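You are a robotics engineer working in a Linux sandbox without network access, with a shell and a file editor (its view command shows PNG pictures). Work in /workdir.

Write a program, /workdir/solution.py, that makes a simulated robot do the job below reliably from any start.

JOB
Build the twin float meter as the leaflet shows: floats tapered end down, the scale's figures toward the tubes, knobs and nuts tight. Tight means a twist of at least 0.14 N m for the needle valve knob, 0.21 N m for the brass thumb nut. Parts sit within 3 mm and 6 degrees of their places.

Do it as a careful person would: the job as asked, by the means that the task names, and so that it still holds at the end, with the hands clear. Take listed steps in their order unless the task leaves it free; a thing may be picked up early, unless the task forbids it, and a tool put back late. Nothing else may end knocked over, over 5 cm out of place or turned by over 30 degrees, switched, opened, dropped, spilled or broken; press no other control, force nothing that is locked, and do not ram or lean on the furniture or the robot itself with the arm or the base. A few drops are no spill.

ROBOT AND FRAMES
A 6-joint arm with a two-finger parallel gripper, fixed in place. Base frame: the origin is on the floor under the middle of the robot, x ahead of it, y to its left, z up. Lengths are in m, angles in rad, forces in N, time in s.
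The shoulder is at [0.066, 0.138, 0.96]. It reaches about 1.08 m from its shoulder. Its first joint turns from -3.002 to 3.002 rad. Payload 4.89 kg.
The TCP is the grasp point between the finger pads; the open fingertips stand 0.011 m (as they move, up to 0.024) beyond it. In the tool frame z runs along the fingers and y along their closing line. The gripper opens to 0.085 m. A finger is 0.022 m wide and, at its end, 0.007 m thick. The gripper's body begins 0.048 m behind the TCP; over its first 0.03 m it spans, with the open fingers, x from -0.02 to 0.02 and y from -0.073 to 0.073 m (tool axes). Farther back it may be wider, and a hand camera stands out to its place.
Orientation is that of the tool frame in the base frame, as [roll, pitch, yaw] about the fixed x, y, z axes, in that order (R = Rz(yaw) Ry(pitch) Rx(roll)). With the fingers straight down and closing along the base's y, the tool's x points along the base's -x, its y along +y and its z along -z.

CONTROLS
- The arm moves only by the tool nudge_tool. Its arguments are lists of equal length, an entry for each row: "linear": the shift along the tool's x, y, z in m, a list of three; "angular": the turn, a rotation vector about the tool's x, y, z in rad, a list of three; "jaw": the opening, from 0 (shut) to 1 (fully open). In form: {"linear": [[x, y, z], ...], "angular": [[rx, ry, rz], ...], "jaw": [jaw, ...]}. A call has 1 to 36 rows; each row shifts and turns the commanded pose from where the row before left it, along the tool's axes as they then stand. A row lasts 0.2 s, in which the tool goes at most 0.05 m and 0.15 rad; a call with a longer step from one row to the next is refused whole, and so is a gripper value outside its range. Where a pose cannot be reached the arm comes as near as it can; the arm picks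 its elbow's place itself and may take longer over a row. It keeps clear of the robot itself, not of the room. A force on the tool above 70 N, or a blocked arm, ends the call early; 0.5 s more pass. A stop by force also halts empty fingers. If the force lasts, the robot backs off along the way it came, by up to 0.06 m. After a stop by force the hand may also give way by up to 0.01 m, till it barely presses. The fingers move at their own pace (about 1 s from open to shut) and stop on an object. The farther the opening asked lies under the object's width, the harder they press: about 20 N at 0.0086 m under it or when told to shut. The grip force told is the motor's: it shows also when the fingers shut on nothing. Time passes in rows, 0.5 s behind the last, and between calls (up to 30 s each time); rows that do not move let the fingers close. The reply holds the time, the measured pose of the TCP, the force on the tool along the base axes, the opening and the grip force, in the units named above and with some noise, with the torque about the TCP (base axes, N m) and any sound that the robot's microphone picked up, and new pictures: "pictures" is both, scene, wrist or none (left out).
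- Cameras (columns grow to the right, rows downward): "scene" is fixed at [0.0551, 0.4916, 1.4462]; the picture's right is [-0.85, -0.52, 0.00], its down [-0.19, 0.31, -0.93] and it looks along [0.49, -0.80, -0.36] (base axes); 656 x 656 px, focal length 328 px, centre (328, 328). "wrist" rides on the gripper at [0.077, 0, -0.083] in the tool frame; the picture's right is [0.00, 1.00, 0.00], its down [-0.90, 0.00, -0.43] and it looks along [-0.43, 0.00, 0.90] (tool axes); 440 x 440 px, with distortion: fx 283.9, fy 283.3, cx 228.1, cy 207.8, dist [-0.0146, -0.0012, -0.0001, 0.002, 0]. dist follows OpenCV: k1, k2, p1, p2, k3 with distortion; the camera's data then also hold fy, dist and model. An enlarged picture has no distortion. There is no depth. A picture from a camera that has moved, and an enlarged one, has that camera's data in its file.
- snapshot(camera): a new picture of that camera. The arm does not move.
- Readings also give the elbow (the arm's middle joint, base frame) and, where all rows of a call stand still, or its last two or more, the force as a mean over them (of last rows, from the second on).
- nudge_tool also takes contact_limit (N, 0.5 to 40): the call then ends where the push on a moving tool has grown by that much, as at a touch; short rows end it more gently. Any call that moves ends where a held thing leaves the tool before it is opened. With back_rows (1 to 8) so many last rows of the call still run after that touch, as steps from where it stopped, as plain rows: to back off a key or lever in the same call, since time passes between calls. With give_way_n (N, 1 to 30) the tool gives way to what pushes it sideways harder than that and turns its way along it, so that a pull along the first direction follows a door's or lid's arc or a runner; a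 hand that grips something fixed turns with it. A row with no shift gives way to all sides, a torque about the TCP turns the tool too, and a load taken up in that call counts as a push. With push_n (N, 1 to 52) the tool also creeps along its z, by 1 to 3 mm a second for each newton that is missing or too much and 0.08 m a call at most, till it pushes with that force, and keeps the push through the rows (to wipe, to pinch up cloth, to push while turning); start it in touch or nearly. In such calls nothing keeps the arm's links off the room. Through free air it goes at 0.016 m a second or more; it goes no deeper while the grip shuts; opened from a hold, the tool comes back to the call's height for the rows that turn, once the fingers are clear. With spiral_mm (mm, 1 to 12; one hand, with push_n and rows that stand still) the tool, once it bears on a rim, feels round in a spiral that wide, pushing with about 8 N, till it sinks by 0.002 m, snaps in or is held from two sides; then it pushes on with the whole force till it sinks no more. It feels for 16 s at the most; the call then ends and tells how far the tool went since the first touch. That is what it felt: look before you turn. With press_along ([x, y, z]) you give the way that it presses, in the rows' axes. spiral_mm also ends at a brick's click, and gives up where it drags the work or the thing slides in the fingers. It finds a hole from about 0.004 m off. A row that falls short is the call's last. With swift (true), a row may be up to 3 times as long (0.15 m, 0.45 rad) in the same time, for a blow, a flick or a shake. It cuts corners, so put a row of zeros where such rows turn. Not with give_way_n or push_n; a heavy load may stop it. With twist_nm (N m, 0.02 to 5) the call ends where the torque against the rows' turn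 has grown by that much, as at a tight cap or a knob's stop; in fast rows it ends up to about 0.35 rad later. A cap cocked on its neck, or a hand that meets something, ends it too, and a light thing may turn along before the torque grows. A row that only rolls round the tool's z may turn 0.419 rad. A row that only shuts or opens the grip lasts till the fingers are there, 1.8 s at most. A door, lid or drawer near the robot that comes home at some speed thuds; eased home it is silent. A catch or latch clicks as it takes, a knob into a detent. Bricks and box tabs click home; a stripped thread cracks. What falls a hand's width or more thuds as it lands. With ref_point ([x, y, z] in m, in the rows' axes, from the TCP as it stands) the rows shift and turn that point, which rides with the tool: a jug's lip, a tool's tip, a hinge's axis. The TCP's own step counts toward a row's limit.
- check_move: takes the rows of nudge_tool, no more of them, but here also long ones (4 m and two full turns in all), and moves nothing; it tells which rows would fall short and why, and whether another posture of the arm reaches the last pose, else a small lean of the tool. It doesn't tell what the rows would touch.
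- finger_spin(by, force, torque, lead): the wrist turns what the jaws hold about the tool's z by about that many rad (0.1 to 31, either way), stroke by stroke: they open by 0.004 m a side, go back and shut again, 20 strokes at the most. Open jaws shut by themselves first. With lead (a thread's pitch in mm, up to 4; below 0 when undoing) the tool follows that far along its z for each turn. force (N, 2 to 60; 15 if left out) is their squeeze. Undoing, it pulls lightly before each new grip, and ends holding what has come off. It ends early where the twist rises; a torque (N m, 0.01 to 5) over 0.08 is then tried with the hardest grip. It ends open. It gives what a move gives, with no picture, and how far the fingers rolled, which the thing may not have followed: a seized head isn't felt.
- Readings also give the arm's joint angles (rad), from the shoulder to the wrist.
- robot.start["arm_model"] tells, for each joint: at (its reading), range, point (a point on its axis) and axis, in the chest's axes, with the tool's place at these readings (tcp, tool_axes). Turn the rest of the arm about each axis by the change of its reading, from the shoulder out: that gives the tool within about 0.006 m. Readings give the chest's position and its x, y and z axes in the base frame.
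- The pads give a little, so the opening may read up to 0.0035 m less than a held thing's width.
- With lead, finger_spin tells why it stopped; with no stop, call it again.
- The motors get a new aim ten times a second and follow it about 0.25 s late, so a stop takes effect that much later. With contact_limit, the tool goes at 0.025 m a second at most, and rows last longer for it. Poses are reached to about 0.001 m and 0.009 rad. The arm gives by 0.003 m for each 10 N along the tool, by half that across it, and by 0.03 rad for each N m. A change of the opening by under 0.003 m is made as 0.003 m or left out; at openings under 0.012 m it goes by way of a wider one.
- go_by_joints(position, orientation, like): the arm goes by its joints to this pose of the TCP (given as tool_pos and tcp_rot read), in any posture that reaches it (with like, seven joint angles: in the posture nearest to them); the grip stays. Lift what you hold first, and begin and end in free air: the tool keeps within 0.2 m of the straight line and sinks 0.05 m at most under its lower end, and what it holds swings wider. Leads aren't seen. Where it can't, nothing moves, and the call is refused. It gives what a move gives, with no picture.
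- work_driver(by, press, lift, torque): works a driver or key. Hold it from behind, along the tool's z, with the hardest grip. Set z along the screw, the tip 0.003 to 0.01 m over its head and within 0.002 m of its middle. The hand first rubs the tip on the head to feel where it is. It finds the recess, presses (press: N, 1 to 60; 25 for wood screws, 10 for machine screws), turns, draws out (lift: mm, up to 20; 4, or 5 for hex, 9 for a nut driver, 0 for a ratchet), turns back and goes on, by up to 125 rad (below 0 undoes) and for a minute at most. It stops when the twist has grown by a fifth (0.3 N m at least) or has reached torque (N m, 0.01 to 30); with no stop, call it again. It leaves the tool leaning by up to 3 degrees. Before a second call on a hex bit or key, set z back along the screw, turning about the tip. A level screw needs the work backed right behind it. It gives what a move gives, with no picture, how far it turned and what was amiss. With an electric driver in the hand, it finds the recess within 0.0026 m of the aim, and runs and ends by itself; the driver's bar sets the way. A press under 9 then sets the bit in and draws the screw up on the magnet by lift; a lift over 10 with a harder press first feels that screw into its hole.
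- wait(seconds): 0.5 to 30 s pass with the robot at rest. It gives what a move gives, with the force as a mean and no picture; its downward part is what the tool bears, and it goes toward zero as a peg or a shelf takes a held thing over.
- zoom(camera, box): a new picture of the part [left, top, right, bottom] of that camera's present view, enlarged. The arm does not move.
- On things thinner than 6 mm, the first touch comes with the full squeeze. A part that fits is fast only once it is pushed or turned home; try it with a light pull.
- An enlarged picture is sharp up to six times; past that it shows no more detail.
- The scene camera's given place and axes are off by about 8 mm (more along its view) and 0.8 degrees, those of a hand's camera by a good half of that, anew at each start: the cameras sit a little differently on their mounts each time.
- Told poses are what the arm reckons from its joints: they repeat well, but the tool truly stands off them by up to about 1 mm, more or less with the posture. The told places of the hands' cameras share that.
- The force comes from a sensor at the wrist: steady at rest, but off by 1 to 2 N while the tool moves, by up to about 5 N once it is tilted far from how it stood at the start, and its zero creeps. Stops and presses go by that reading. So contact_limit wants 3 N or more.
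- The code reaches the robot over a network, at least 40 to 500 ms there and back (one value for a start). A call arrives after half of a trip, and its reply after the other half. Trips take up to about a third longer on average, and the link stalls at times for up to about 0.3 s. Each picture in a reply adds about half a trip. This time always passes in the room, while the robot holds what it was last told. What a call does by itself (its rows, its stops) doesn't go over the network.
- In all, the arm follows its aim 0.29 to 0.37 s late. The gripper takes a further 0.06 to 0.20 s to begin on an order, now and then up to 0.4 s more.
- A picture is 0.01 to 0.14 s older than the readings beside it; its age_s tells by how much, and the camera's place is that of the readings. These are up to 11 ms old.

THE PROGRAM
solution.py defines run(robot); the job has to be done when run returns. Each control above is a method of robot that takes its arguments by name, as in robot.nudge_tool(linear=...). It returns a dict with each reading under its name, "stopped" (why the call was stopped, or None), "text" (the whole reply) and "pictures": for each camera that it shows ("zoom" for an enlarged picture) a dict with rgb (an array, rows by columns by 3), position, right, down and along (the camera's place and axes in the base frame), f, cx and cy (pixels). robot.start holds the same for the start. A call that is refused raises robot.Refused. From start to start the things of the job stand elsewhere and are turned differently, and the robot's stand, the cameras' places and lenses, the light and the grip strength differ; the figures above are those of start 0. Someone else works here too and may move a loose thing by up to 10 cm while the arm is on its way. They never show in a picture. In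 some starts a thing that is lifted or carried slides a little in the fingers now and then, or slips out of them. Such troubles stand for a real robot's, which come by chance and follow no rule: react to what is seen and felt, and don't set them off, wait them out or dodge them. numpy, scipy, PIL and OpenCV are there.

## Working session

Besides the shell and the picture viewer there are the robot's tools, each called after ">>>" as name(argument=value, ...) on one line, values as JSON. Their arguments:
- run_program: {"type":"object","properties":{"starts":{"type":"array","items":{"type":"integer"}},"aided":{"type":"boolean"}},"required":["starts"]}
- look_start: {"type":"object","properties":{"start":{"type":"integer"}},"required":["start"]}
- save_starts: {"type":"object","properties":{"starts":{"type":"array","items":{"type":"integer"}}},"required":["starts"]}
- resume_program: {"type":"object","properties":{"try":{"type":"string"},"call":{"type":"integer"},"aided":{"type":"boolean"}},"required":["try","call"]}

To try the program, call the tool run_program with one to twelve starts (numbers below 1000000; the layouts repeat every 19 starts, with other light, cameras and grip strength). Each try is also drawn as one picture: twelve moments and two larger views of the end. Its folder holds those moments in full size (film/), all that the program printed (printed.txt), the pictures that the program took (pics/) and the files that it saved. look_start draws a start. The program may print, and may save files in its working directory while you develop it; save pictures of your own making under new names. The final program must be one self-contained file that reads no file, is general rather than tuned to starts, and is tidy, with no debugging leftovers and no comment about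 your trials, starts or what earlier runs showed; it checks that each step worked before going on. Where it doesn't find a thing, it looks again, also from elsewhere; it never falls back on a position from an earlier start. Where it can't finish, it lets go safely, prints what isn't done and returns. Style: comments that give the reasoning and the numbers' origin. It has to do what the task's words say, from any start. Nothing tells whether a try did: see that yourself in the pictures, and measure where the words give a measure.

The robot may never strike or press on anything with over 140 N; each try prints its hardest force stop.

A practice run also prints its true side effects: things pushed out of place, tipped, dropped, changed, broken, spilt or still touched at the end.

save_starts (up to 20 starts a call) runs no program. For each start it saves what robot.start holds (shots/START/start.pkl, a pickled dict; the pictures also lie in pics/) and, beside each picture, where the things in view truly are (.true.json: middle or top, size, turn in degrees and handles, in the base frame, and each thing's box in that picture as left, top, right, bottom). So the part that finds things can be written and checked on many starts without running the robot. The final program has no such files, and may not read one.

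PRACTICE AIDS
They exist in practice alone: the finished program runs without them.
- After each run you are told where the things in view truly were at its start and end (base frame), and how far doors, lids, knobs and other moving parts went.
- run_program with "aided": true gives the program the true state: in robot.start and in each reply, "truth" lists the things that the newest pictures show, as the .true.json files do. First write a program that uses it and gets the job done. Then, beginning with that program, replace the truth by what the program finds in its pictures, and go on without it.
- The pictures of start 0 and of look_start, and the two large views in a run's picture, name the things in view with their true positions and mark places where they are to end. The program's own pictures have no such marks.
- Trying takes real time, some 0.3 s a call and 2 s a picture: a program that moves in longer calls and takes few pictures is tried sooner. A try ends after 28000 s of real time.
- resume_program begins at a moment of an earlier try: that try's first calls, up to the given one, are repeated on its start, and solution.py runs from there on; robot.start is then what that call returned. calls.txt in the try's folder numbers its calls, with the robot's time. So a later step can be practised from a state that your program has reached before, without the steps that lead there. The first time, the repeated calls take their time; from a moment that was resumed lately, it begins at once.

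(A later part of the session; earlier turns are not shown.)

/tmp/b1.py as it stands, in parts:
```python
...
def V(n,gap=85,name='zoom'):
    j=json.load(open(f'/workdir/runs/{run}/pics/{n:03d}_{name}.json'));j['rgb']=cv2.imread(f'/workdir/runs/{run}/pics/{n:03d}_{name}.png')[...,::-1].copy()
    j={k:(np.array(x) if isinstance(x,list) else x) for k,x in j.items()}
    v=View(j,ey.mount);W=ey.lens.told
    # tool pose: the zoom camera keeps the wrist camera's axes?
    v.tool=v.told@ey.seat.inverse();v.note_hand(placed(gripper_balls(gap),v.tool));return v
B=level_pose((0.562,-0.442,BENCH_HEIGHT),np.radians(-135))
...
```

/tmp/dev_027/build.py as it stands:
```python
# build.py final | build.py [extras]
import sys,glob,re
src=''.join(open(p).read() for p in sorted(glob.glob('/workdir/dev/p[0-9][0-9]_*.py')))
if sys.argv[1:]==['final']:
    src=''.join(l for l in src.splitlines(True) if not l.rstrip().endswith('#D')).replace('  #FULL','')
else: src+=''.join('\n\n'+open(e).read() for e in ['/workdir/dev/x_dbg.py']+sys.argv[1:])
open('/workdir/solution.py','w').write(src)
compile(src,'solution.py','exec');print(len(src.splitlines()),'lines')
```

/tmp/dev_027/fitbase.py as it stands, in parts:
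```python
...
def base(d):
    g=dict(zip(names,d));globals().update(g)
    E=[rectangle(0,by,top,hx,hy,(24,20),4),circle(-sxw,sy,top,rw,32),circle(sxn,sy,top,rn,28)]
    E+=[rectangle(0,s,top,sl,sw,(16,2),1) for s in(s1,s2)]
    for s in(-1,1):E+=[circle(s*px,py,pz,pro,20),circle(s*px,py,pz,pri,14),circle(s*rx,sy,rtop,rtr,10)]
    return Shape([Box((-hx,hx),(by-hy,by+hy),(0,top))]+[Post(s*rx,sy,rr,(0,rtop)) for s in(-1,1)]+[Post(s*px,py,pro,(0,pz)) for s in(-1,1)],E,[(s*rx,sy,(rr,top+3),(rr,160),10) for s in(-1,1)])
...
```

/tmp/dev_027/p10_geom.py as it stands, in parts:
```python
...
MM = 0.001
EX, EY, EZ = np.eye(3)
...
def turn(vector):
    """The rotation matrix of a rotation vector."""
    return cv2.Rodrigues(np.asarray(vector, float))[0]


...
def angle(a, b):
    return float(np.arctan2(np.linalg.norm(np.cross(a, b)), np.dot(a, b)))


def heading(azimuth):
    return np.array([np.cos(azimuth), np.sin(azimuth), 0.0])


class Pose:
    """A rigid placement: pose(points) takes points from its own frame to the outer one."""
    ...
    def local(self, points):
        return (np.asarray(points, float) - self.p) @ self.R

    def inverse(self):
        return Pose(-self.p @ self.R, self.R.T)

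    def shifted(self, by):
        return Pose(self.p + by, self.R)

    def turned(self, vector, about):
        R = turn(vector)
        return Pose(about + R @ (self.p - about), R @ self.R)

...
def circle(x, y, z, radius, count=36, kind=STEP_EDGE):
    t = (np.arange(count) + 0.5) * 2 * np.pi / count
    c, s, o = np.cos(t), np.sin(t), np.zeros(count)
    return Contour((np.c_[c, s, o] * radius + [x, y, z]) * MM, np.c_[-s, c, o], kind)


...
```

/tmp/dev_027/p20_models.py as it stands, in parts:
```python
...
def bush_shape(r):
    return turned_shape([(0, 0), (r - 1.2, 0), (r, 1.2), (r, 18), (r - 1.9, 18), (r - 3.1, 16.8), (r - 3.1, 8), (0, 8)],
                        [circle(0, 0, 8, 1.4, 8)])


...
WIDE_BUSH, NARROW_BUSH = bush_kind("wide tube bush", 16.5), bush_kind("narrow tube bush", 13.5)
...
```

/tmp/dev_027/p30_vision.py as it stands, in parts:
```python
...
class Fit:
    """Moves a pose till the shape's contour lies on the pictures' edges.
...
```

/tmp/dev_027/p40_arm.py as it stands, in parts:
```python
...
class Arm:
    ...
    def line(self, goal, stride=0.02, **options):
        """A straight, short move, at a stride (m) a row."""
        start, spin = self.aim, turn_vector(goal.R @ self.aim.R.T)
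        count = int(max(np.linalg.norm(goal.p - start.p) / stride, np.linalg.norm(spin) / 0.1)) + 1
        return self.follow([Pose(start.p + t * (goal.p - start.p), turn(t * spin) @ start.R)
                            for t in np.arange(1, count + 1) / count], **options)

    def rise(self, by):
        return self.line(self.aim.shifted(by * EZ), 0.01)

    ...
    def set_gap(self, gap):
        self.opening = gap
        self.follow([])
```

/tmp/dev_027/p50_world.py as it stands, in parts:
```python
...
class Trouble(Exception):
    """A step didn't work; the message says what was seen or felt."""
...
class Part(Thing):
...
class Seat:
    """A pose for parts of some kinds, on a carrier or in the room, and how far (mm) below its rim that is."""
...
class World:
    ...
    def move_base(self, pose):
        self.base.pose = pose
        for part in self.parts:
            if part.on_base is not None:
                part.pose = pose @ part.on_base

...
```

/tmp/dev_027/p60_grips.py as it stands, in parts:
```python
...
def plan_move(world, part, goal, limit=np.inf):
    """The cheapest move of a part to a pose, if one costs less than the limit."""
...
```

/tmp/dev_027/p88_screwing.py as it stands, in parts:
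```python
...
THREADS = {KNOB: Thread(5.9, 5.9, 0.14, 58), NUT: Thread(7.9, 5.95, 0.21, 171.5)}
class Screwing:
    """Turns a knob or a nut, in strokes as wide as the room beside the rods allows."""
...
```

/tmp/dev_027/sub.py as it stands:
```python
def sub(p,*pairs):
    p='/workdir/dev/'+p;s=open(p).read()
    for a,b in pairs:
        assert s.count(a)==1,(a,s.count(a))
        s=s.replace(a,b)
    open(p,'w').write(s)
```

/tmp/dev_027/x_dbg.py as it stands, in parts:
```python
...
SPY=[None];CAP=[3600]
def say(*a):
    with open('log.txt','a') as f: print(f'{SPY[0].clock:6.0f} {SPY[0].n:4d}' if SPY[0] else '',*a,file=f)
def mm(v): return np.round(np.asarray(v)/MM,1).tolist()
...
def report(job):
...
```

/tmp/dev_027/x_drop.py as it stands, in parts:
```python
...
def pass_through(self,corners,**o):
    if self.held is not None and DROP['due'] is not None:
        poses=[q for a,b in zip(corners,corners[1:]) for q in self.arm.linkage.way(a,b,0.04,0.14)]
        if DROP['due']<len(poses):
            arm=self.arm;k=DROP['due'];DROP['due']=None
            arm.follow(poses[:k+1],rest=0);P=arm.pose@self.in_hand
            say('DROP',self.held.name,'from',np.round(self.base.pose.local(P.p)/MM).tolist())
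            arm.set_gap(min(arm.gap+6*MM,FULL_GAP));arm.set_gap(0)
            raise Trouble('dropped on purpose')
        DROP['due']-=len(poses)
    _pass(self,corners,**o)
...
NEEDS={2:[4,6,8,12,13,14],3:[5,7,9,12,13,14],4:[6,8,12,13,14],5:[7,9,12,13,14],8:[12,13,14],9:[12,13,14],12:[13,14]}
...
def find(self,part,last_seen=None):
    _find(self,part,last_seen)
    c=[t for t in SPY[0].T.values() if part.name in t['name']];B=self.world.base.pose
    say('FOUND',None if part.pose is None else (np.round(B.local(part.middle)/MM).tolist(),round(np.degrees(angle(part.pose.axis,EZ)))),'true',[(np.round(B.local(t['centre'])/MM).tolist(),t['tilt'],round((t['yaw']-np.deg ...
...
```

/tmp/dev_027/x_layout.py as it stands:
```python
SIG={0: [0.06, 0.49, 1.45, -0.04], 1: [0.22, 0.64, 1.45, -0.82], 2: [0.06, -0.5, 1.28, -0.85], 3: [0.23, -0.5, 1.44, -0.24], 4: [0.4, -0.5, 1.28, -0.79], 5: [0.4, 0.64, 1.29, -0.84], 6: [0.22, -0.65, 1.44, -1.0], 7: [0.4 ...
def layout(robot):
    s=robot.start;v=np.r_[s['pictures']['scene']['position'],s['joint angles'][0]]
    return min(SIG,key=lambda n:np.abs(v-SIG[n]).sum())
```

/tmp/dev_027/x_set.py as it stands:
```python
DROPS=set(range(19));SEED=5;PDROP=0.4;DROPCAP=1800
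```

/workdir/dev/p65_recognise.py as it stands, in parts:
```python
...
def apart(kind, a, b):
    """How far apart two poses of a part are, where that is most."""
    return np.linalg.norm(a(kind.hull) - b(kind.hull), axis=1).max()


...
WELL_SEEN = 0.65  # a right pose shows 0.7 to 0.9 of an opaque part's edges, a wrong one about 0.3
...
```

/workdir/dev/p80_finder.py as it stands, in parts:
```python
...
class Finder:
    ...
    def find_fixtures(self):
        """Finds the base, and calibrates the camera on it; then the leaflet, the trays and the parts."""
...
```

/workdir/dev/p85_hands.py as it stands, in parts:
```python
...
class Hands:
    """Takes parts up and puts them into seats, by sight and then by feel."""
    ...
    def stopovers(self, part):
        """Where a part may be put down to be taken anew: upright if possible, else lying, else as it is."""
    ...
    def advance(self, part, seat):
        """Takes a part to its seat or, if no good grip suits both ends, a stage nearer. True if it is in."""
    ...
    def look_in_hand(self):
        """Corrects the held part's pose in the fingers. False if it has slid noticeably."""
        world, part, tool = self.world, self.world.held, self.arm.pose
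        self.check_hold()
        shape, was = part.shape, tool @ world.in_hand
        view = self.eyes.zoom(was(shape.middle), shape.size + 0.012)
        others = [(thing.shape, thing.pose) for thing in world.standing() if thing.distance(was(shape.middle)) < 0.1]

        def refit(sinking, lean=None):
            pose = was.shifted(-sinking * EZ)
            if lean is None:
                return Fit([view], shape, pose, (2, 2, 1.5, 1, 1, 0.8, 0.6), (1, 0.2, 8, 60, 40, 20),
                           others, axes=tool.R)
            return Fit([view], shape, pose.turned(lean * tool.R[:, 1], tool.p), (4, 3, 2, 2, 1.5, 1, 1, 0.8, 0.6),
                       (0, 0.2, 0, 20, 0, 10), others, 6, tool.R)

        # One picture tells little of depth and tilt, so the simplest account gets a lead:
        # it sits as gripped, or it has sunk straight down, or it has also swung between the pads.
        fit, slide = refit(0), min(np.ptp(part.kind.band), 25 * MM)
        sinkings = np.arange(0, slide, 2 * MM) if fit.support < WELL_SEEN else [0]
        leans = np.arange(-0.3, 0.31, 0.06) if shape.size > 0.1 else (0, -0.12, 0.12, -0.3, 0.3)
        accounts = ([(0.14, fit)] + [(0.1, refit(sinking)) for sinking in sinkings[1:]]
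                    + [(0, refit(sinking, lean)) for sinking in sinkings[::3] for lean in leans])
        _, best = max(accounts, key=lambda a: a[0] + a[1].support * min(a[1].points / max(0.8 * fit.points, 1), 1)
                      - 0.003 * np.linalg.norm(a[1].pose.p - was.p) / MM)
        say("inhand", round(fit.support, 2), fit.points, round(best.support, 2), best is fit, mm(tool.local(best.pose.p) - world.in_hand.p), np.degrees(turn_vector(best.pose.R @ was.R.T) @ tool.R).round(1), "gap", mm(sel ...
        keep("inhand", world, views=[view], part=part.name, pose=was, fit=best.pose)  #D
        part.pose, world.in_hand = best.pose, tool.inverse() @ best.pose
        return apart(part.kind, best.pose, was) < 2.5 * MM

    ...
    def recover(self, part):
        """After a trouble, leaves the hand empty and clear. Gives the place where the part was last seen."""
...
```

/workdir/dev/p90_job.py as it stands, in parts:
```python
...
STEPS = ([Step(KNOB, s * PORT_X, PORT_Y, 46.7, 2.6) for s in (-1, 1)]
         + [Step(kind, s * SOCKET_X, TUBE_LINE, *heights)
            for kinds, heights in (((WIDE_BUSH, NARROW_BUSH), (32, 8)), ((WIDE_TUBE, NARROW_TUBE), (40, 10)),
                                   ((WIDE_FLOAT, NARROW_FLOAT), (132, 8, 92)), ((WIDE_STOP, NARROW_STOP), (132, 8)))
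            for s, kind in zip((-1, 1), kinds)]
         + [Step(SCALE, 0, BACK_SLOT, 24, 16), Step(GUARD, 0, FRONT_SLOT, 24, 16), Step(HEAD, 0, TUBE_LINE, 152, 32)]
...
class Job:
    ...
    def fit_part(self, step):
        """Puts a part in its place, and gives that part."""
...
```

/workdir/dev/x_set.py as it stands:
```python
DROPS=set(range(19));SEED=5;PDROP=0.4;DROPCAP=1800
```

View /workdir/pics/a.png

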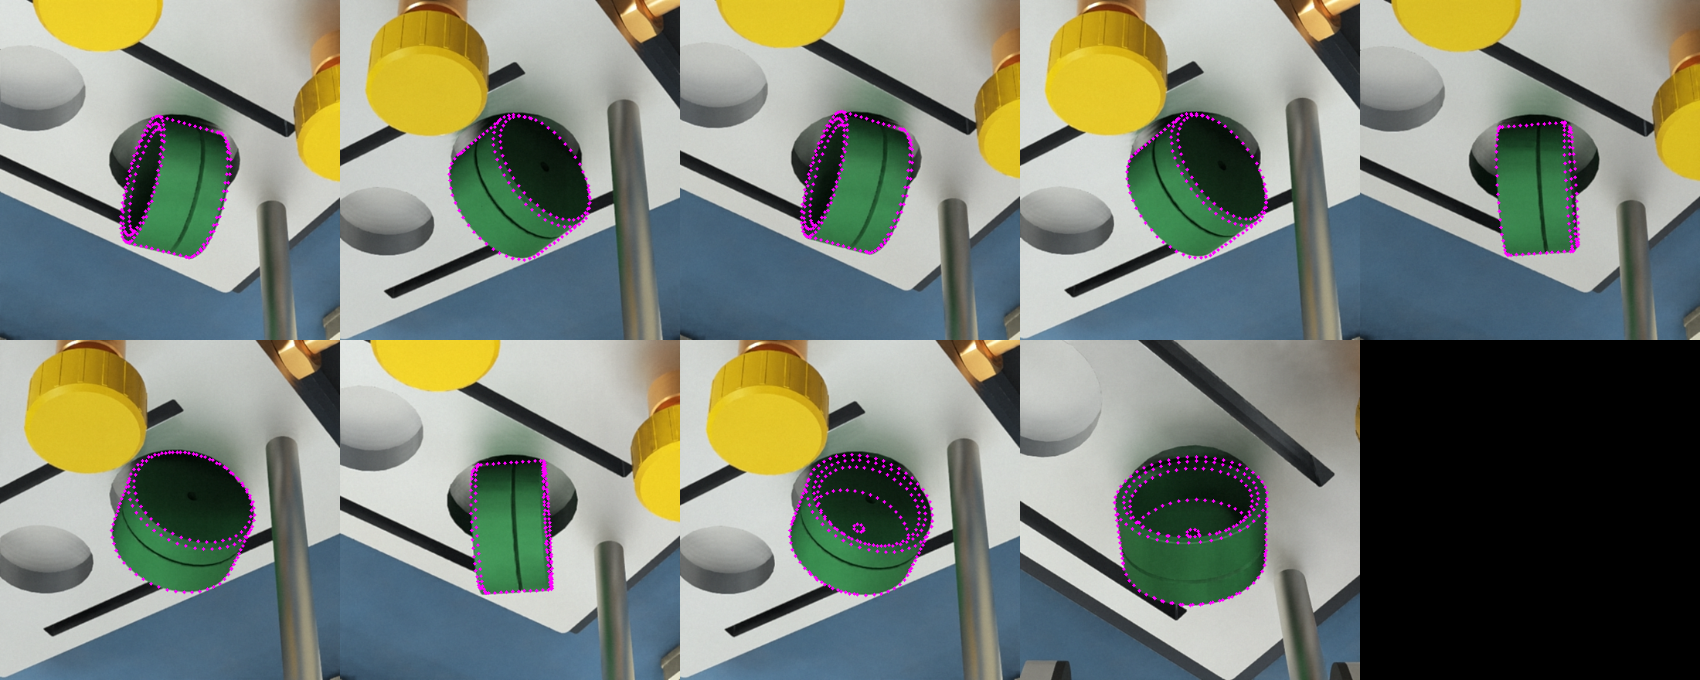

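```bash
cd /workdir; python3 - <<'E'
exec(open('/workdir/dev/sub.py').read())
sub('p20_models.py',("[circle(0, 0, 8, 1.4, 8)])","[circle(0, 0, z, 1.4, 8) for z in (0, 8)])"))
sub('p85_hands.py',("""        def refit(sinking, lean=None):
            pose = was.shifted(-sinking * EZ)
            if lean is None:
                return Fit([view], shape, pose, (2, 2, 1.5, 1, 1, 0.8, 0.6), (1, 0.2, 8, 60, 40, 20),
                           others, axes=tool.R)
            return Fit([view], shape, pose.turned(lean * tool.R[:, 1], tool.p), (4, 3, 2, 2, 1.5, 1, 1, 0.8, 0.6),
""","""        def refit(sinking, lean=None, pivot=tool.p):
            pose = was.shifted(-sinking * EZ)
            if lean is None:
                return Fit([view], shape, pose, (2, 2, 1.5, 1, 1, 0.8, 0.6), (1, 0.2, 8, 60, 40, 20),
                           others, axes=tool.R)
            return Fit([view], shape, pose.turned(lean * tool.R[:, 1], pivot), (4, 3, 2, 2, 1.5, 1, 1, 0.8, 0.6),
"""),
("""                    + [(0, refit(sinking, lean)) for sinking in sinkings[::3] for lean in leans])
""","""                    + [(0, refit(sinking, lean)) for sinking in sinkings[::3] for lean in leans])
        if shape.size < 0.1 and fit.support < WELL_SEEN:
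            # A squat part may even have been taken another way up than it seemed to lie.
            accounts += [(0, refit(0, lean, was(shape.middle))) for lean in np.radians(range(30, 331, 15))]
"""))
E
cat > /tmp/b2.py <<'E'
__name__='x';exec(open('/tmp/b1.py').read())
h=Hands(w,f);part=Part(WIDE_BUSH);w.parts.append(part);w.held=part;ims=[]
for n in (285,288,358,361,365):
  v=V(n,33);w.arm.pose=w.arm.aim=v.tool;w.arm.gap=32.5*MM;f.eyes.zoom=lambda *a:v
  # true in-hand pose by brute force
  T=v.tool;best=max((Fit([v],part.shape,T@Pose((dx*MM,0,dz*MM),turn(a*EY))@Pose(-part.shape.middle),(4,3,2,2,1.5,1,1,.8,.6),(0,.2,0,20,0,10),[],6,T.R) for a in np.arange(0,6.28,.3) for dx in (0,) for dz in (-3,5)),key=lambda x:(x.support-.3)*x.points)
  print(n,'brute',round(best.support,2),best.points,mm(T.local(best.pose(part.shape.middle))),np.degrees(angle(best.pose.axis,-T.axis)).round())
  for a in (0,1.3,np.pi,-1.3):
    was=best.pose.turned(a*T.R[:,1],best.pose(part.shape.middle)).shifted(T.R@np.array([1.5,0,-2])*MM*(a!=0));w.in_hand=T.inverse()@was;t=time.time();h.look_in_hand()
    print('   off by',round(a,1),'-> err',mm(apart(part.kind,part.pose,best.pose)),round(np.degrees(angle(part.pose.axis,best.pose.axis))),round(time.time()-t,1),'s')
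E
OMP_NUM_THREADS=1 python3 /tmp/b2.py;OMP_NUM_THREADS=1 python3 /tmp/b1.py | grep mounted
```

```text
[0.76, 0.81, 0.78, 0.83, 0.81]
[ 0.56203738 -0.44131109  0.74      ] [-2.5, 0.4, 2.1]
285 brute 0.33 199 [5.4, 0.2, 9.1] 55.0
inhand 0.34 199 0.34 True [0.0, 0.1, 0.0] [-0.   0.  -0.2] gap 32.5
   off by 0 -> err 0.1 0 0.8 s
inhand 0.16 162 0.79 False [-15.3, 0.5, 20.3] [ -0.1 -29.3  -0. ] gap 32.5
   off by 1.3 -> err 33.5 45 0.7 s
inhand 0.19 136 0.64 False [-7.9, 0.1, 11.6] [ 0.1 10.9  0.1] gap 32.5
   off by 3.1 -> err 47.2 169 0.7 s
inhand 0.33 60 0.33 True [0.2, 0.3, 0.0] [ 0. -0. -0.] gap 32.5
   off by -1.3 -> err 24.2 75 0.7 s
288 brute 0.34 181 [4.2, 0.5, 7.1] 29.0
inhand 0.36 180 0.45 False [-1.8, -0.1, 11.8] [0.  0.1 0. ] gap 32.5
   off by 0 -> err 11.9 0 1.0 s
inhand 0.24 107 0.53 False [-3.3, 0.0, -12.3] [ -0.  104.8   0. ] gap 32.5
   off by 1.3 -> err 37.0 179 0.9 s
inhand 0.43 100 0.43 True [-0.3, 0.1, -0.0] [ 0.  -0.1  0. ] gap 32.5
   off by 3.1 -> err 37.1 180 0.9 s
inhand 0.26 154 0.26 True [0.3, -0.1, 0.0] [-0.   0.1  0. ] gap 32.5
   off by -1.3 -> err 24.4 74 0.9 s
358 brute 0.35 67 [-1.2, 2.2, 5.4] 137.0
inhand 0.32 69 0.32 True [-0.0, 0.4, -0.0] [-0.  0.  0.] gap 32.5
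   off by 0 -> err 0.4 0 0.8 s
inhand 0.15 102 0.43 False [13.6, -2.1, 14.2] [-0.1 20.2 -0.1] gap 32.5
   off by 1.3 -> err 42.7 95 0.9 s
inhand 0.24 89 0.24 True [0.2, 0.5, 0.0] [ 0.   0.2 -0. ] gap 32.5
   off by 3.1 -> err 39.5 180 0.9 s
inhand 0.13 80 0.4 False [6.2, -4.0, 0.4] [-0.   3.1 -0. ] gap 32.5
   off by -1.3 -> err 26.2 71 0.8 s
361 brute 0.33 88 [2.4, -1.9, 8.6] 166.0
inhand 0.31 88 0.31 True [0.1, -0.0, 0.0] [-0.  -0.1 -0. ] gap 32.5
   off by 0 -> err 0.1 0 0.9 s
inhand 0.2 135 0.2 True [-0.3, -0.6, -0.0] [ 0.  -0.1 -0. ] gap 32.5
   off by 1.3 -> err 24.6 74 1.0 s
inhand 0.26 133 0.26 True [-0.1, 0.2, -0.0] [0.  0.1 0. ] gap 32.5
   off by 3.1 -> err 38.9 180 1.0 s
inhand 0.22 101 0.31 False [3.4, 0.9, 15.8] [-0.   0.  -0.2] gap 32.5
   off by -1.3 -> err 33.7 74 0.9 s
365 brute 0.37 129 [6.2, 0.6, 11.2] 30.0
inhand 0.39 123 0.39 True [0.0, 0.0, 0.0] [-0. -0. -0.] gap 32.5
   off by 0 -> err 0.0 0 1.0 s
inhand 0.2 69 0.53 False [-4.0, -0.1, -14.6] [-0.00e+00  1.33e+02 -1.00e-01] gap 32.5
   off by 1.3 -> err 38.4 152 1.0 s
inhand 0.18 67 0.52 False [-2.3, -0.1, -0.4] [-0.  27.5 -0. ] gap 32.5
   off by 3.1 -> err 38.4 152 0.9 s
inhand 0.26 129 0.54 False [11.0, -0.1, -5.9] [ -0. -78.   0.] gap 32.5
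   off by -1.3 -> err 38.4 152 1.0 s
mounted 2 wide tube bush q1.59 c0.97 s0.03 e0.65 n232 at [-23.0, 8.0, 49.0] tilt 90 [5.3, 7.8, 16.9]
mounted 2 wide tube bush q1.65 c0.97 s0.02 e0.70 n232 at [-22.0, 8.0, 49.0] tilt 90 [5.1, 7.9, 16.9]
mounted 2 wide tube bush q1.60 c0.97 s0.04 e0.67 n212 at [-24.0, 8.0, 49.0] tilt 90 [2.0, 10.1, 16.8]
mounted 2 wide tube bush q1.55 c0.97 s0.05 e0.63 n211 at [-23.0, 8.0, 49.0] tilt 90 [1.6, 9.4, 16.8]
mounted 1 wide tube bush q1.77 c0.98 s0.03 e0.82 n158 at [-22.0, 7.0, 49.0] tilt 86 [8.2, -0.1, 15.9]
```

```bash
cd /workdir; sed -i 's/for dx in (0,) for dz in (-3,5))/for dx in (-8,0,8) for dz in (5,12,19,26))/' /tmp/b2.py; OMP_NUM_THREADS=1 python3 /tmp/b2.py
```

```text
[0.76, 0.81, 0.78, 0.83, 0.81]
[ 0.56203738 -0.44131109  0.74      ] [-2.5, 0.4, 2.1]
285 brute 0.79 172 [-3.8, 0.7, 27.1] 10.0
inhand 0.79 173 0.79 True [-0.0, 0.0, 0.0] [-0.1 -0.  -0. ] gap 32.5
   off by 0 -> err 0.0 0 0.1 s
inhand 0.21 87 0.78 False [-11.2, 0.0, 6.9] [ -0.1 -74.5   0. ] gap 32.5
   off by 1.3 -> err 0.1 0 0.7 s
inhand 0.58 110 0.78 False [-4.7, 0.0, 19.7] [-1.0e-01 -1.8e+02  2.0e-01] gap 32.5
   off by 3.1 -> err 0.1 0 0.8 s
inhand 0.18 166 0.79 False [5.9, 0.0, 10.0] [-0.1 74.5 -0.1] gap 32.5
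   off by -1.3 -> err 0.0 0 0.9 s
288 brute 0.83 183 [-5.3, 0.6, 30.3] 14.0
inhand 0.83 183 0.83 True [-0.0, 0.0, 0.0] [-0. -0. -0.] gap 32.5
   off by 0 -> err 0.0 0 0.1 s
inhand 0.28 89 0.83 False [-11.5, 0.0, 6.3] [ -0.  -74.5   0. ] gap 32.5
   off by 1.3 -> err 0.0 0 0.9 s
inhand 0.53 120 0.83 False [-5.8, 0.0, 19.5] [  -0. -180.    0.] gap 32.5
   off by 3.1 -> err 0.0 0 0.9 s
inhand 0.24 171 0.83 False [5.4, 0.0, 10.5] [-0.  74.5 -0. ] gap 32.5
   off by -1.3 -> err 0.0 0 0.9 s
358 brute 0.48 115 [5.2, -0.1, 24.9] 154.0
inhand 0.43 116 0.43 True [0.0, -0.1, 0.0] [-0. -0. -0.] gap 32.5
   off by 0 -> err 0.1 0 0.9 s
inhand 0.26 97 0.26 True [0.4, -0.6, 0.0] [-0.  -0.1  0. ] gap 32.5
   off by 1.3 -> err 24.9 74 0.9 s
inhand 0.27 198 0.43 False [-1.6, 0.2, -3.4] [  0.  -15.6   0. ] gap 32.5
   off by 3.1 -> err 39.6 164 1.0 s
inhand 0.23 102 0.43 False [-3.5, 0.2, -10.6] [ 0.1 72.6 -0.1] gap 32.5
   off by -1.3 -> err 4.6 2 0.9 s
361 brute 0.44 168 [3.2, 0.2, 27.3] 77.0
inhand 0.45 169 0.45 True [-0.0, -0.1, 0.0] [0.  0.  0.5] gap 32.5
   off by 0 -> err 0.2 0 1.0 s
inhand 0.19 173 0.46 False [-9.9, -0.2, -4.9] [  0.7 -74.4   0.7] gap 32.5
   off by 1.3 -> err 0.4 1 1.1 s
inhand 0.3 113 0.39 False [-0.3, -0.2, 1.9] [ 0.  -0.   0.1] gap 32.5
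   off by 3.1 -> err 36.7 178 1.0 s
inhand 0.25 93 0.49 False [-5.4, -0.2, 10.5] [-1.1 71.   2.6] gap 32.5
   off by -1.3 -> err 2.4 4 1.0 s
365 brute 0.79 162 [1.6, 0.8, 28.4] 77.0
inhand 0.84 162 0.84 True [0.0, 0.1, -0.0] [-0.   0.  -0.6] gap 32.5
   off by 0 -> err 0.2 1 0.2 s
inhand 0.26 153 0.85 False [-9.8, 0.2, -5.0] [ -0.6 -74.5  -0.6] gap 32.5
   off by 1.3 -> err 0.4 1 1.4 s
inhand 0.46 101 0.85 False [-18.9, 0.2, 6.0] [ 1.200e+00  1.799e+02 -1.000e-01] gap 32.5
   off by 3.1 -> err 0.4 1 1.3 s
inhand 0.3 96 0.85 False [-5.8, 0.2, 11.8] [ 0.4 74.4 -0.7] gap 32.5
   off by -1.3 -> err 0.4 1 1.3 s
```

```bash
cd /workdir; cat > dev/x_hover.py <<'E'
# stress: lets go of parts just over their seats; puts bushes in sideways or on their heads
HOV=dict(due=False,rng=None)
def truth_of(name,B): return [(np.round(B.local(t['centre'])/MM).tolist(),t['tilt']) for t in SPY[0].T.values() if name in t['name']]
_homing=Hands.homing
def homing(self,goal):
    if HOV['due'] and np.linalg.norm((goal.p-self.world.base.pose.p)[:2])<0.07:
        HOV['due']=False;arm=self.arm;r=HOV['rng']
        d=r.uniform(0,1)**1.5*6*MM*heading(r.uniform(0,6.28))+r.uniform(0,8)*MM*EZ
        arm.line(arm.aim.shifted(d),0.005,contact_limit=5);say('DROP',self.world.held.name,mm(d))
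        g=arm.gap;arm.set_gap(g+6*MM);arm.rise(15*MM);arm.set_gap(0)
        raise Trouble('dropped on purpose')
    return _homing(self,goal)
Hands.homing=homing
_locate=Job.locate
def locate(self,part,step,last):
    ok=_locate(self,part,step,last);B=self.world.base.pose
    say('LOCATED',part.on_base is not None,None if part.pose is None else (np.round(B.local(part.middle)/MM).tolist(),round(np.degrees(angle(part.pose.axis,EZ)))),'true',truth_of(part.name,B));return ok
Job.locate=locate
def jobrun(self):
    n=layout(self.world.robot);say('layout',n);w=self.world
    rng=HOV['rng']=np.random.default_rng(int(w.robot.start['pictures']['wrist']['rgb'].sum())+SEED)
    Screwing.__enter__=lambda s:s;Screwing.__exit__=lambda s,*a:None;Screwing.screw_in=Screwing.tighten=lambda s:None
    for s in STEPS:
        if s.kind in THREADS: s.end=s.release
    CAP[0]=DROPCAP;self.finder.find_fixtures();report(self);skip={10,11}
    for i,step in enumerate(STEPS):
        if i in skip: continue
        say('=====',step.kind.name);HOV['due']=False
        try:
            if i in (2,3) and (i+n)%2:
                k=step.kind;p=[p for p in w.parts if p.kind is k][0]
                R=turn(rng.uniform(0,6.28)*EZ)@turn((np.pi if n%3==0 else np.pi/2)*EX);P=Pose(step.end(k.shape.middle)-R@k.shape.middle,R)
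                P=P.shifted((step.end.p[2]-P(k.hull)[:,2].min())*EZ);seat=Seat([k],P,w.base,8)
                try:
                    for _ in range(4):
                        done=self.hands.advance(p,seat);last=p.middle;p.pose=None
                        if done: break
                        self.finder.find(p,last)
                except Trouble as e: say('TROUBLE forcing',e);last=self.hands.recover(p);p.pose=None
                say('FORCED');self.locate(p,step,last)
                if p.on_base is not None: say('MOUNTED WRONGLY?');continue
            else: HOV['due']=rng.random()<(0.5 if i in (0,1,4,5,6,7) else 1)
            self.fit_part(step);say('FITTED',truth_of(step.kind.name,w.base.pose))
        except Trouble as e:
            say('FAILED',step.kind.name,e);skip|=set(NEEDS.get(i,[]))
            for p in [p for p in w.parts if p.kind is step.kind and p.pose is None][:1]: w.parts.remove(p)
Job.run=jobrun
E
echo "DROPS=set(range(19));SEED=5;PDROP=0.4;DROPCAP=1750" > dev/x_set.py
cat > /tmp/b3.py <<'E'
__name__='x';exec(open('/tmp/b1.py').read())
h=Hands(w,f);f.outline=np.array([w.base.pose((x,y,0))[:2] for x,y in ((-.6,-.25),(.6,-.25),(.6,.4),(-.6,.4))],np.float32)
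for step in STEPS[2:4]:
  k=step.kind;p=Part(k);w.parts.append(p);seat=Seat([k],step.release,w.base,step.depth)
  for yaw,tilt in [(a,90) for a in range(0,360,45)]+[(0,180)]:
    R=turn(np.radians(yaw)*EZ)@turn(np.radians(tilt)*EX);P=Pose(step.end(k.shape.middle)-R@k.shape.middle,R);p.pose=w.base.pose@P.shifted((step.end.p[2]-P(k.hull)[:,2].min())*EZ)
    print(k.name,yaw,tilt,[round(plan_move(w,p,g.pose).cost,1) for g in [seat]+h.stopovers(p)[:3]])
  p.on_base=step.end;w.move_base(w.base.pose)
E
OMP_NUM_THREADS=1 python3 /tmp/b3.py; python3 dev/build.py dev/x_layout.py dev/x_set.py dev/x_drop.py dev/x_hover.py
```

```text
[0.76, 0.81, 0.78, 0.83, 0.81]
[ 0.56203738 -0.44131109  0.74      ] [-2.5, 0.4, 2.1]
wide tube bush 0 90 [inf, inf, inf, inf]
wide tube bush 45 90 [inf, inf, np.float64(2.8), np.float64(2.9)]
wide tube bush 90 90 [inf, inf, np.float64(4.9), np.float64(5.1)]
wide tube bush 135 90 [inf, inf, np.float64(2.1), np.float64(2.3)]
wide tube bush 180 90 [inf, inf, inf, inf]
wide tube bush 225 90 [inf, inf, np.float64(2.8), np.float64(2.6)]
wide tube bush 270 90 [inf, inf, np.float64(4.9), np.float64(4.7)]
wide tube bush 315 90 [inf, inf, np.float64(2.3), np.float64(2.1)]
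wide tube bush 0 180 [inf, inf, inf, inf]
narrow tube bush 0 90 [inf, inf, inf, inf]
narrow tube bush 45 90 [inf, inf, np.float64(3.6), np.float64(3.4)]
narrow tube bush 90 90 [inf, np.float64(7.3), np.float64(9.1), np.float64(8.8)]
narrow tube bush 135 90 [inf, inf, np.float64(3.8), np.float64(3.6)]
narrow tube bush 180 90 [inf, inf, inf, inf]
narrow tube bush 225 90 [inf, inf, np.float64(3.5), np.float64(3.7)]
narrow tube bush 270 90 [inf, inf, inf, np.float64(9.4)]
narrow tube bush 315 90 [inf, inf, np.float64(3.6), np.float64(3.8)]
narrow tube bush 0 180 [inf, inf, inf, inf]
2981 lines
```

```bash
cd /workdir; sed -n 1,188p dev/p60_grips.py
```

```text
# --------------------------------------------------------------------- grips

class Grip:
    """How the tool sits on a part (`tool`, in the part's frame), but for its azimuth round the axis."""

    def __init__(self, kind, tool):
        self.kind, self.tool = kind, tool
        self.turns = azimuth_turns(kind)
        # The pads are 22 mm wide and 38 mm long; a margin of 1 mm allows for a miss.
        # They bear on a line along the part's axis; on a plate, that runs just under the face that is nearer the hand.
        line = np.outer(np.arange(*kind.band, 0.5 * MM) + 0.25 * MM, EZ)
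        x, _, z = tool.local(line - kind.plate * 1.5 * MM * np.sign(tool.axis[1].round(2)) * EY).T
        depth = fingertip(kind.width) - z
        on_pad = (np.abs(x) < 10 * MM) & (depth > 0) & (depth < 36 * MM)
        self.bearing = 0.5 * MM * on_pad.sum()
        self.cost = np.inf
        if on_pad.any():
            # A good grip bears on a good length of the part, well within the pads' edges.
            ample = min(0.75 * np.ptp(kind.band), max(0.28 * kind.band[1], 10 * MM))
            inside = np.minimum(11 * MM - np.abs(x), depth)[on_pad].max()
            self.cost = (3 * max(1 - self.bearing / ample, 0) ** 2 + 3 * max(1 - inside / (7 * MM), 0) ** 2
                         + 0.4 * (x[on_pad].mean() / (8 * MM)) ** 2 + 0.1 * angle(tool.axis, -EZ))
            # Held low down, a plate leaves the hand little room over a slot.
            self.cost += kind.plate * max(85 * MM - tool.p[2], 0) / (40 * MM)

    def clear_of_palm(self):
        balls = gripper_balls(round(self.kind.width / MM))
        body = balls[balls[:, 3] > MM]
        return (self.kind.shape.solids[0].distance(self.tool(body[:, :3])) > body[:, 3]).all()

    def spread(self, balls, part_pose):
        """Where balls that ride with the tool are, for each azimuth."""
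        centres = self.tool(balls[:, :3]) @ (part_pose.R @ self.turns).transpose(0, 2, 1) + part_pose.p
        return np.dstack([centres, np.tile(balls[:, 3], (len(self.turns), 1))])

    def slants(self, part_pose):
        """How far the tool leans off the vertical, for each azimuth."""
        return np.arccos(np.clip(-(self.turns @ self.tool.axis) @ part_pose.R[2], -1, 1))


@functools.lru_cache(None)
def azimuth_turns(kind):
    return np.array([turn((azimuth - kind.azimuths[0]) * EZ) for azimuth in kind.azimuths])


@functools.lru_cache(None)
def grips_of(kind):
    """All grips that bear on 4 mm of the part or more. The fingers close square to its axis, and
    lean about that closing line; a spot near the part's top lies some depth behind their tips."""
    top = max(kind.band.mean(), kind.band[1] - 14 * MM)
    spots = [(top, lean) for lean in range(-170, 181, 10)]
    if kind.plate:
        # A plate that has fallen may have its top in a corner, or stand on it.
        spots += [(height * MM, s * lean) for height in (70, 50, 25) for lean in range(60, 141, 10) for s in (-1, 1)]
    grips, reach = [], fingertip(kind.width)
    for height, lean in spots:
        R = turn(kind.azimuths[0] * EZ) @ np.diag([1, -1, -1]) @ turn(np.radians(lean) * EY)
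        for depth, aside in itertools.product((-2, -0.5, 0.4, 1, 2.5, 4, 5.5, 7, 9, 13), (0, -4, 4, -7, 7)):
            grips.append(Grip(kind, Pose(height * EZ - R @ [aside * MM, 0, reach - depth * MM], R)))
        if kind.plate and 60 <= abs(lean) <= 120:
            # A plate that lies flat is caught by the pads' lower corners, which then are 0.9 mm off the floor.
            down = np.sign(R[1, 2]) * EY
            corner = max((R @ [x * MM, 0, reach] for x in (-11, 11)), key=down.dot)
            grips.append(Grip(kind, Pose(height * EZ + 1.1 * MM * down - corner, R)))
    return [grip for grip in grips if grip.bearing >= 4 * MM]


@functools.lru_cache(None)
def swept_balls(open_mm, shut_mm):
    """The open hand, and its pads where they end up: they reach farther as they close."""
    shut = gripper_balls(shut_mm)
    return np.r_[gripper_balls(open_mm), shut[shut[:, 3] == 0][::3]]


class Stance:
    """The tool at a part, with the opening that the fingers have while they are off it."""

    def __init__(self, cost=np.inf, pose=None, gap=None):
        self.cost, self.pose, self.gap = cost, pose, gap


STANDOFF = 40 * MM
STEEPEST = 1.75  # the tool leans at most a little beyond the level


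def best_stance(world, grip, part_pose, obstacles, allowed=True, limit=np.inf):
    """The cheapest way to have a grip on a part at a pose, if one costs less than the limit."""
    best, linkage = Stance(limit), world.arm.linkage
    width, slants = round(grip.kind.width / MM), grip.slants(part_pose)
    for room, price in ((11, 0.0), (6, 0.5)):
        gap = min(width + room, 85)
        balls = swept_balls(gap, width)
        fixed = np.where(allowed & (slants < STEEPEST), price + 2 * slants ** 2, np.inf)
        if fixed.min() >= best.cost:
            break
        # A few of the balls give a bound that rules out most azimuths quickly.
        bounds = fixed + obstacles.crowding(grip.spread(balls[::11], part_pose))
        for k in np.argsort(bounds):
            if bounds[k] >= best.cost:
                break
            pose = part_pose @ Pose(R=grip.turns[k]) @ grip.tool
            posture = linkage.solve(pose)
            if posture is None or linkage.solve(pose.shifted(STANDOFF * EZ)) is None:
                continue
            # With the last joint near its middle, the camera is on the robot's side.
            strain = 0.06 * posture[0][5] ** 2
            strain += 1.5 * sum(np.linalg.norm(pose.p - other.p) < 0.02 and np.trace(pose.R.T @ other.R) > 2.8
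                                for other in world.failed)
            if bounds[k] + strain < best.cost:
                cost = fixed[k] + strain + obstacles.crowding(np.r_[placed(balls, pose), posture[1]])
                if cost < best.cost:
                    best = Stance(cost, pose, gap * MM)
    return best if best.pose is not None else Stance()


class Move:
    """A way to take a part from where it is to a goal: the stance for taking it, and the cost of it all."""

    def __init__(self, cost=np.inf, start=None, take=None, grip=None):
        self.cost, self.start, self.take, self.grip = cost, start, take, grip


def plan_move(world, part, goal, limit=np.inf):
    """The cheapest move of a part to a pose, if one costs less than the limit."""
    kind, obstacles, best = part.kind, world.obstacles(part), Move()
    tips = np.array([(x, s * (kind.width / 2 + y), fingertip(kind.width), 0)
                     for x in (-11 * MM, 0, 11 * MM) for y in (0, 10 * MM) for s in (-1, 1)])
    starts = [part.pose] + [part.pose.turned(np.pi * part.pose.R[:, 0], part.middle)] * kind.mirrored
    # The scale keeps its face to the front: then the hand's azimuth is the same at both ends.
    choices = np.eye(2, dtype=bool) if kind is SCALE else [True]
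    for start in sorted(starts, key=lambda pose: angle(pose.axis, goal.axis)):
        grips = [g for g in grips_of(kind) if max(g.slants(start).min(), g.slants(goal).min()) < STEEPEST
                 and g.cost + 2 * g.slants(start).min() ** 2 + 2 * g.slants(goal).min() ** 2 < limit]
        if not grips:
            continue
        # The fingertips alone tell what each grip costs at the least, so few have to be tried in full.
        taking, leaving = ((2 * np.array([g.slants(pose) for g in grips]) ** 2
                            + obstacles.crowding(np.array([g.spread(tips, pose) for g in grips]))).min(1)
                           for pose in (start, goal))
        bounds = taking + leaving + [g.cost for g in grips]
        for k in np.argsort(bounds):
            grip = grips[k]
            if bounds[k] >= limit:
                break
            for allowed in choices if grip.clear_of_palm else ():
                take = best_stance(world, grip, start, obstacles, allowed, limit - grip.cost - leaving[k])
                if take.pose is not None:
                    leave = best_stance(world, grip, goal, obstacles, allowed, limit - grip.cost - take.cost)
                    if leave.pose is not None:
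                        best = Move(grip.cost + take.cost + leave.cost, start, take, grip)
                        limit = 0.9 * best.cost - 0.05
    return best


def plan_shove(world, part, margin):
    """The tool's poses before and after the push with the shut fingertips that frees a part best, or None."""
    others, itself, hand = world.obstacles(part), Obstacles([part], 0), gripper_balls(0)
    cells = part.pose(part.balls()[:, :3])
    points = np.r_[part.pose(part.kind.hull), cells[part.distance(cells) < 0]]
    low, high = points[:, 2].min(), points[:, 2].max()

    def gaps(shift):
        return others.gaps(np.c_[points + shift + 1.5 * MM * EZ, np.zeros(len(points))])

    def slides(shift):
        # A round part may roll on, so it is never pushed toward an edge nearby.
        return gaps(shift).min() > -MM and margin(part.middle + shift) > min(margin(part.middle), 0.1)

    shifts = []
    for azimuth in ROUND[::2]:
        shifts += list(itertools.takewhile(slides, np.outer(np.arange(5, 46, 5) * MM, heading(azimuth))))[2::3]
    axes = [-EZ] + [turn(0.5 * heading(azimuth)) @ -EZ for azimuth in ROUND[::6]]
    heights = low + 1.5 * MM, (low + high) / 2
    for shift in sorted(shifts, key=lambda shift: np.exp(-gaps(shift) / (10 * MM)).sum()):
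        # The shut fingers reach 7 to 13 mm to each side.
        way = unit(shift)
        in_line = points[np.abs((points - part.middle) @ np.cross(EZ, way)) < 14 * MM]
        behind = part.middle - (((part.middle - in_line) @ way).max() + 15 * MM) * way
        for axis, height, roll in itertools.product(axes, heights, (0, 0.8, -0.8, 1.6, -1.6)):
            start = world.arm.linkage.rolled(behind - fingertip(0) * axis, axis, roll)
            start = start.shifted((height - start(hand[:, :3])[:, 2].min()) * EZ)
            poses = [start.shifted(t * (shift + 5 * MM * way)) for t in np.linspace(0, 1, 8)]
            if itself.clearance(placed(hand, start)) > MM and all(world.clearance(p, hand, others) > MM for p in poses):
                return start, poses[-1]
    return None
```

```bash
cd /workdir; ls; ls dev; wc -l solution.py dev/p*.py; tail -5 solution.py
```

```text
data
dev
pics
runs
shots
solution.py
start0
base0.py
build.py
collect.py
data.py
ev.py
fitbase.py
fitparts.py
lib.py
lint.py
mkresume.py
mont.py
nut.sh
old
p10_geom.py
p20_models.py
p30_vision.py
p40_arm.py
p50_world.py
p60_grips.py
p65_recognise.py
p70_eyes.py
p75_fixtures.py
p80_finder.py
p85_hands.py
p88_screwing.py
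p90_job.py
sub.py
summ.py
t1.py
t10.py
t11.py
t12.py
t13.py
t14.py
t15.py
t16.py
t17.py
t18.py
t19.py
t2.py
t3.py
t4.py
t5.py
t6.py
t7.py
t8.py
t9.py
u1.py
u2.py
u3.py
u4.py
v1.py
v2.py
v3.py
v4.py
v5.py
v6.py
v7.py
vv.py
w1.py
w2.py
w3.py
w4.py
w5.py
x1.py
x2.py
x_common.py
x_dbg.py
x_drop.py
x_exam.py
x_exp.py
x_hover.py
x_layout.py
x_nut.py
x_plates.py
x_set.py
x_short.py
x_state.py
x_undo.py
y1.py
y2.py
y3.py
y4.py
z1.py
z3.py
z4.py
z5.py
  2981 solution.py
   274 dev/p10_geom.py
   222 dev/p20_models.py
   242 dev/p30_vision.py
   183 dev/p40_arm.py
   216 dev/p50_world.py
   188 dev/p60_grips.py
   351 dev/p65_recognise.py
    52 dev/p70_eyes.py
   102 dev/p75_fixtures.py
   309 dev/p80_finder.py
   338 dev/p85_hands.py
   160 dev/p88_screwing.py
   177 dev/p90_job.py
  5795 total
            self.fit_part(step);say('FITTED',truth_of(step.kind.name,w.base.pose))
        except Trouble as e:
            say('FAILED',step.kind.name,e);skip|=set(NEEDS.get(i,[]))
            for p in [p for p in w.parts if p.kind is step.kind and p.pose is None][:1]: w.parts.remove(p)
Job.run=jobrun
```

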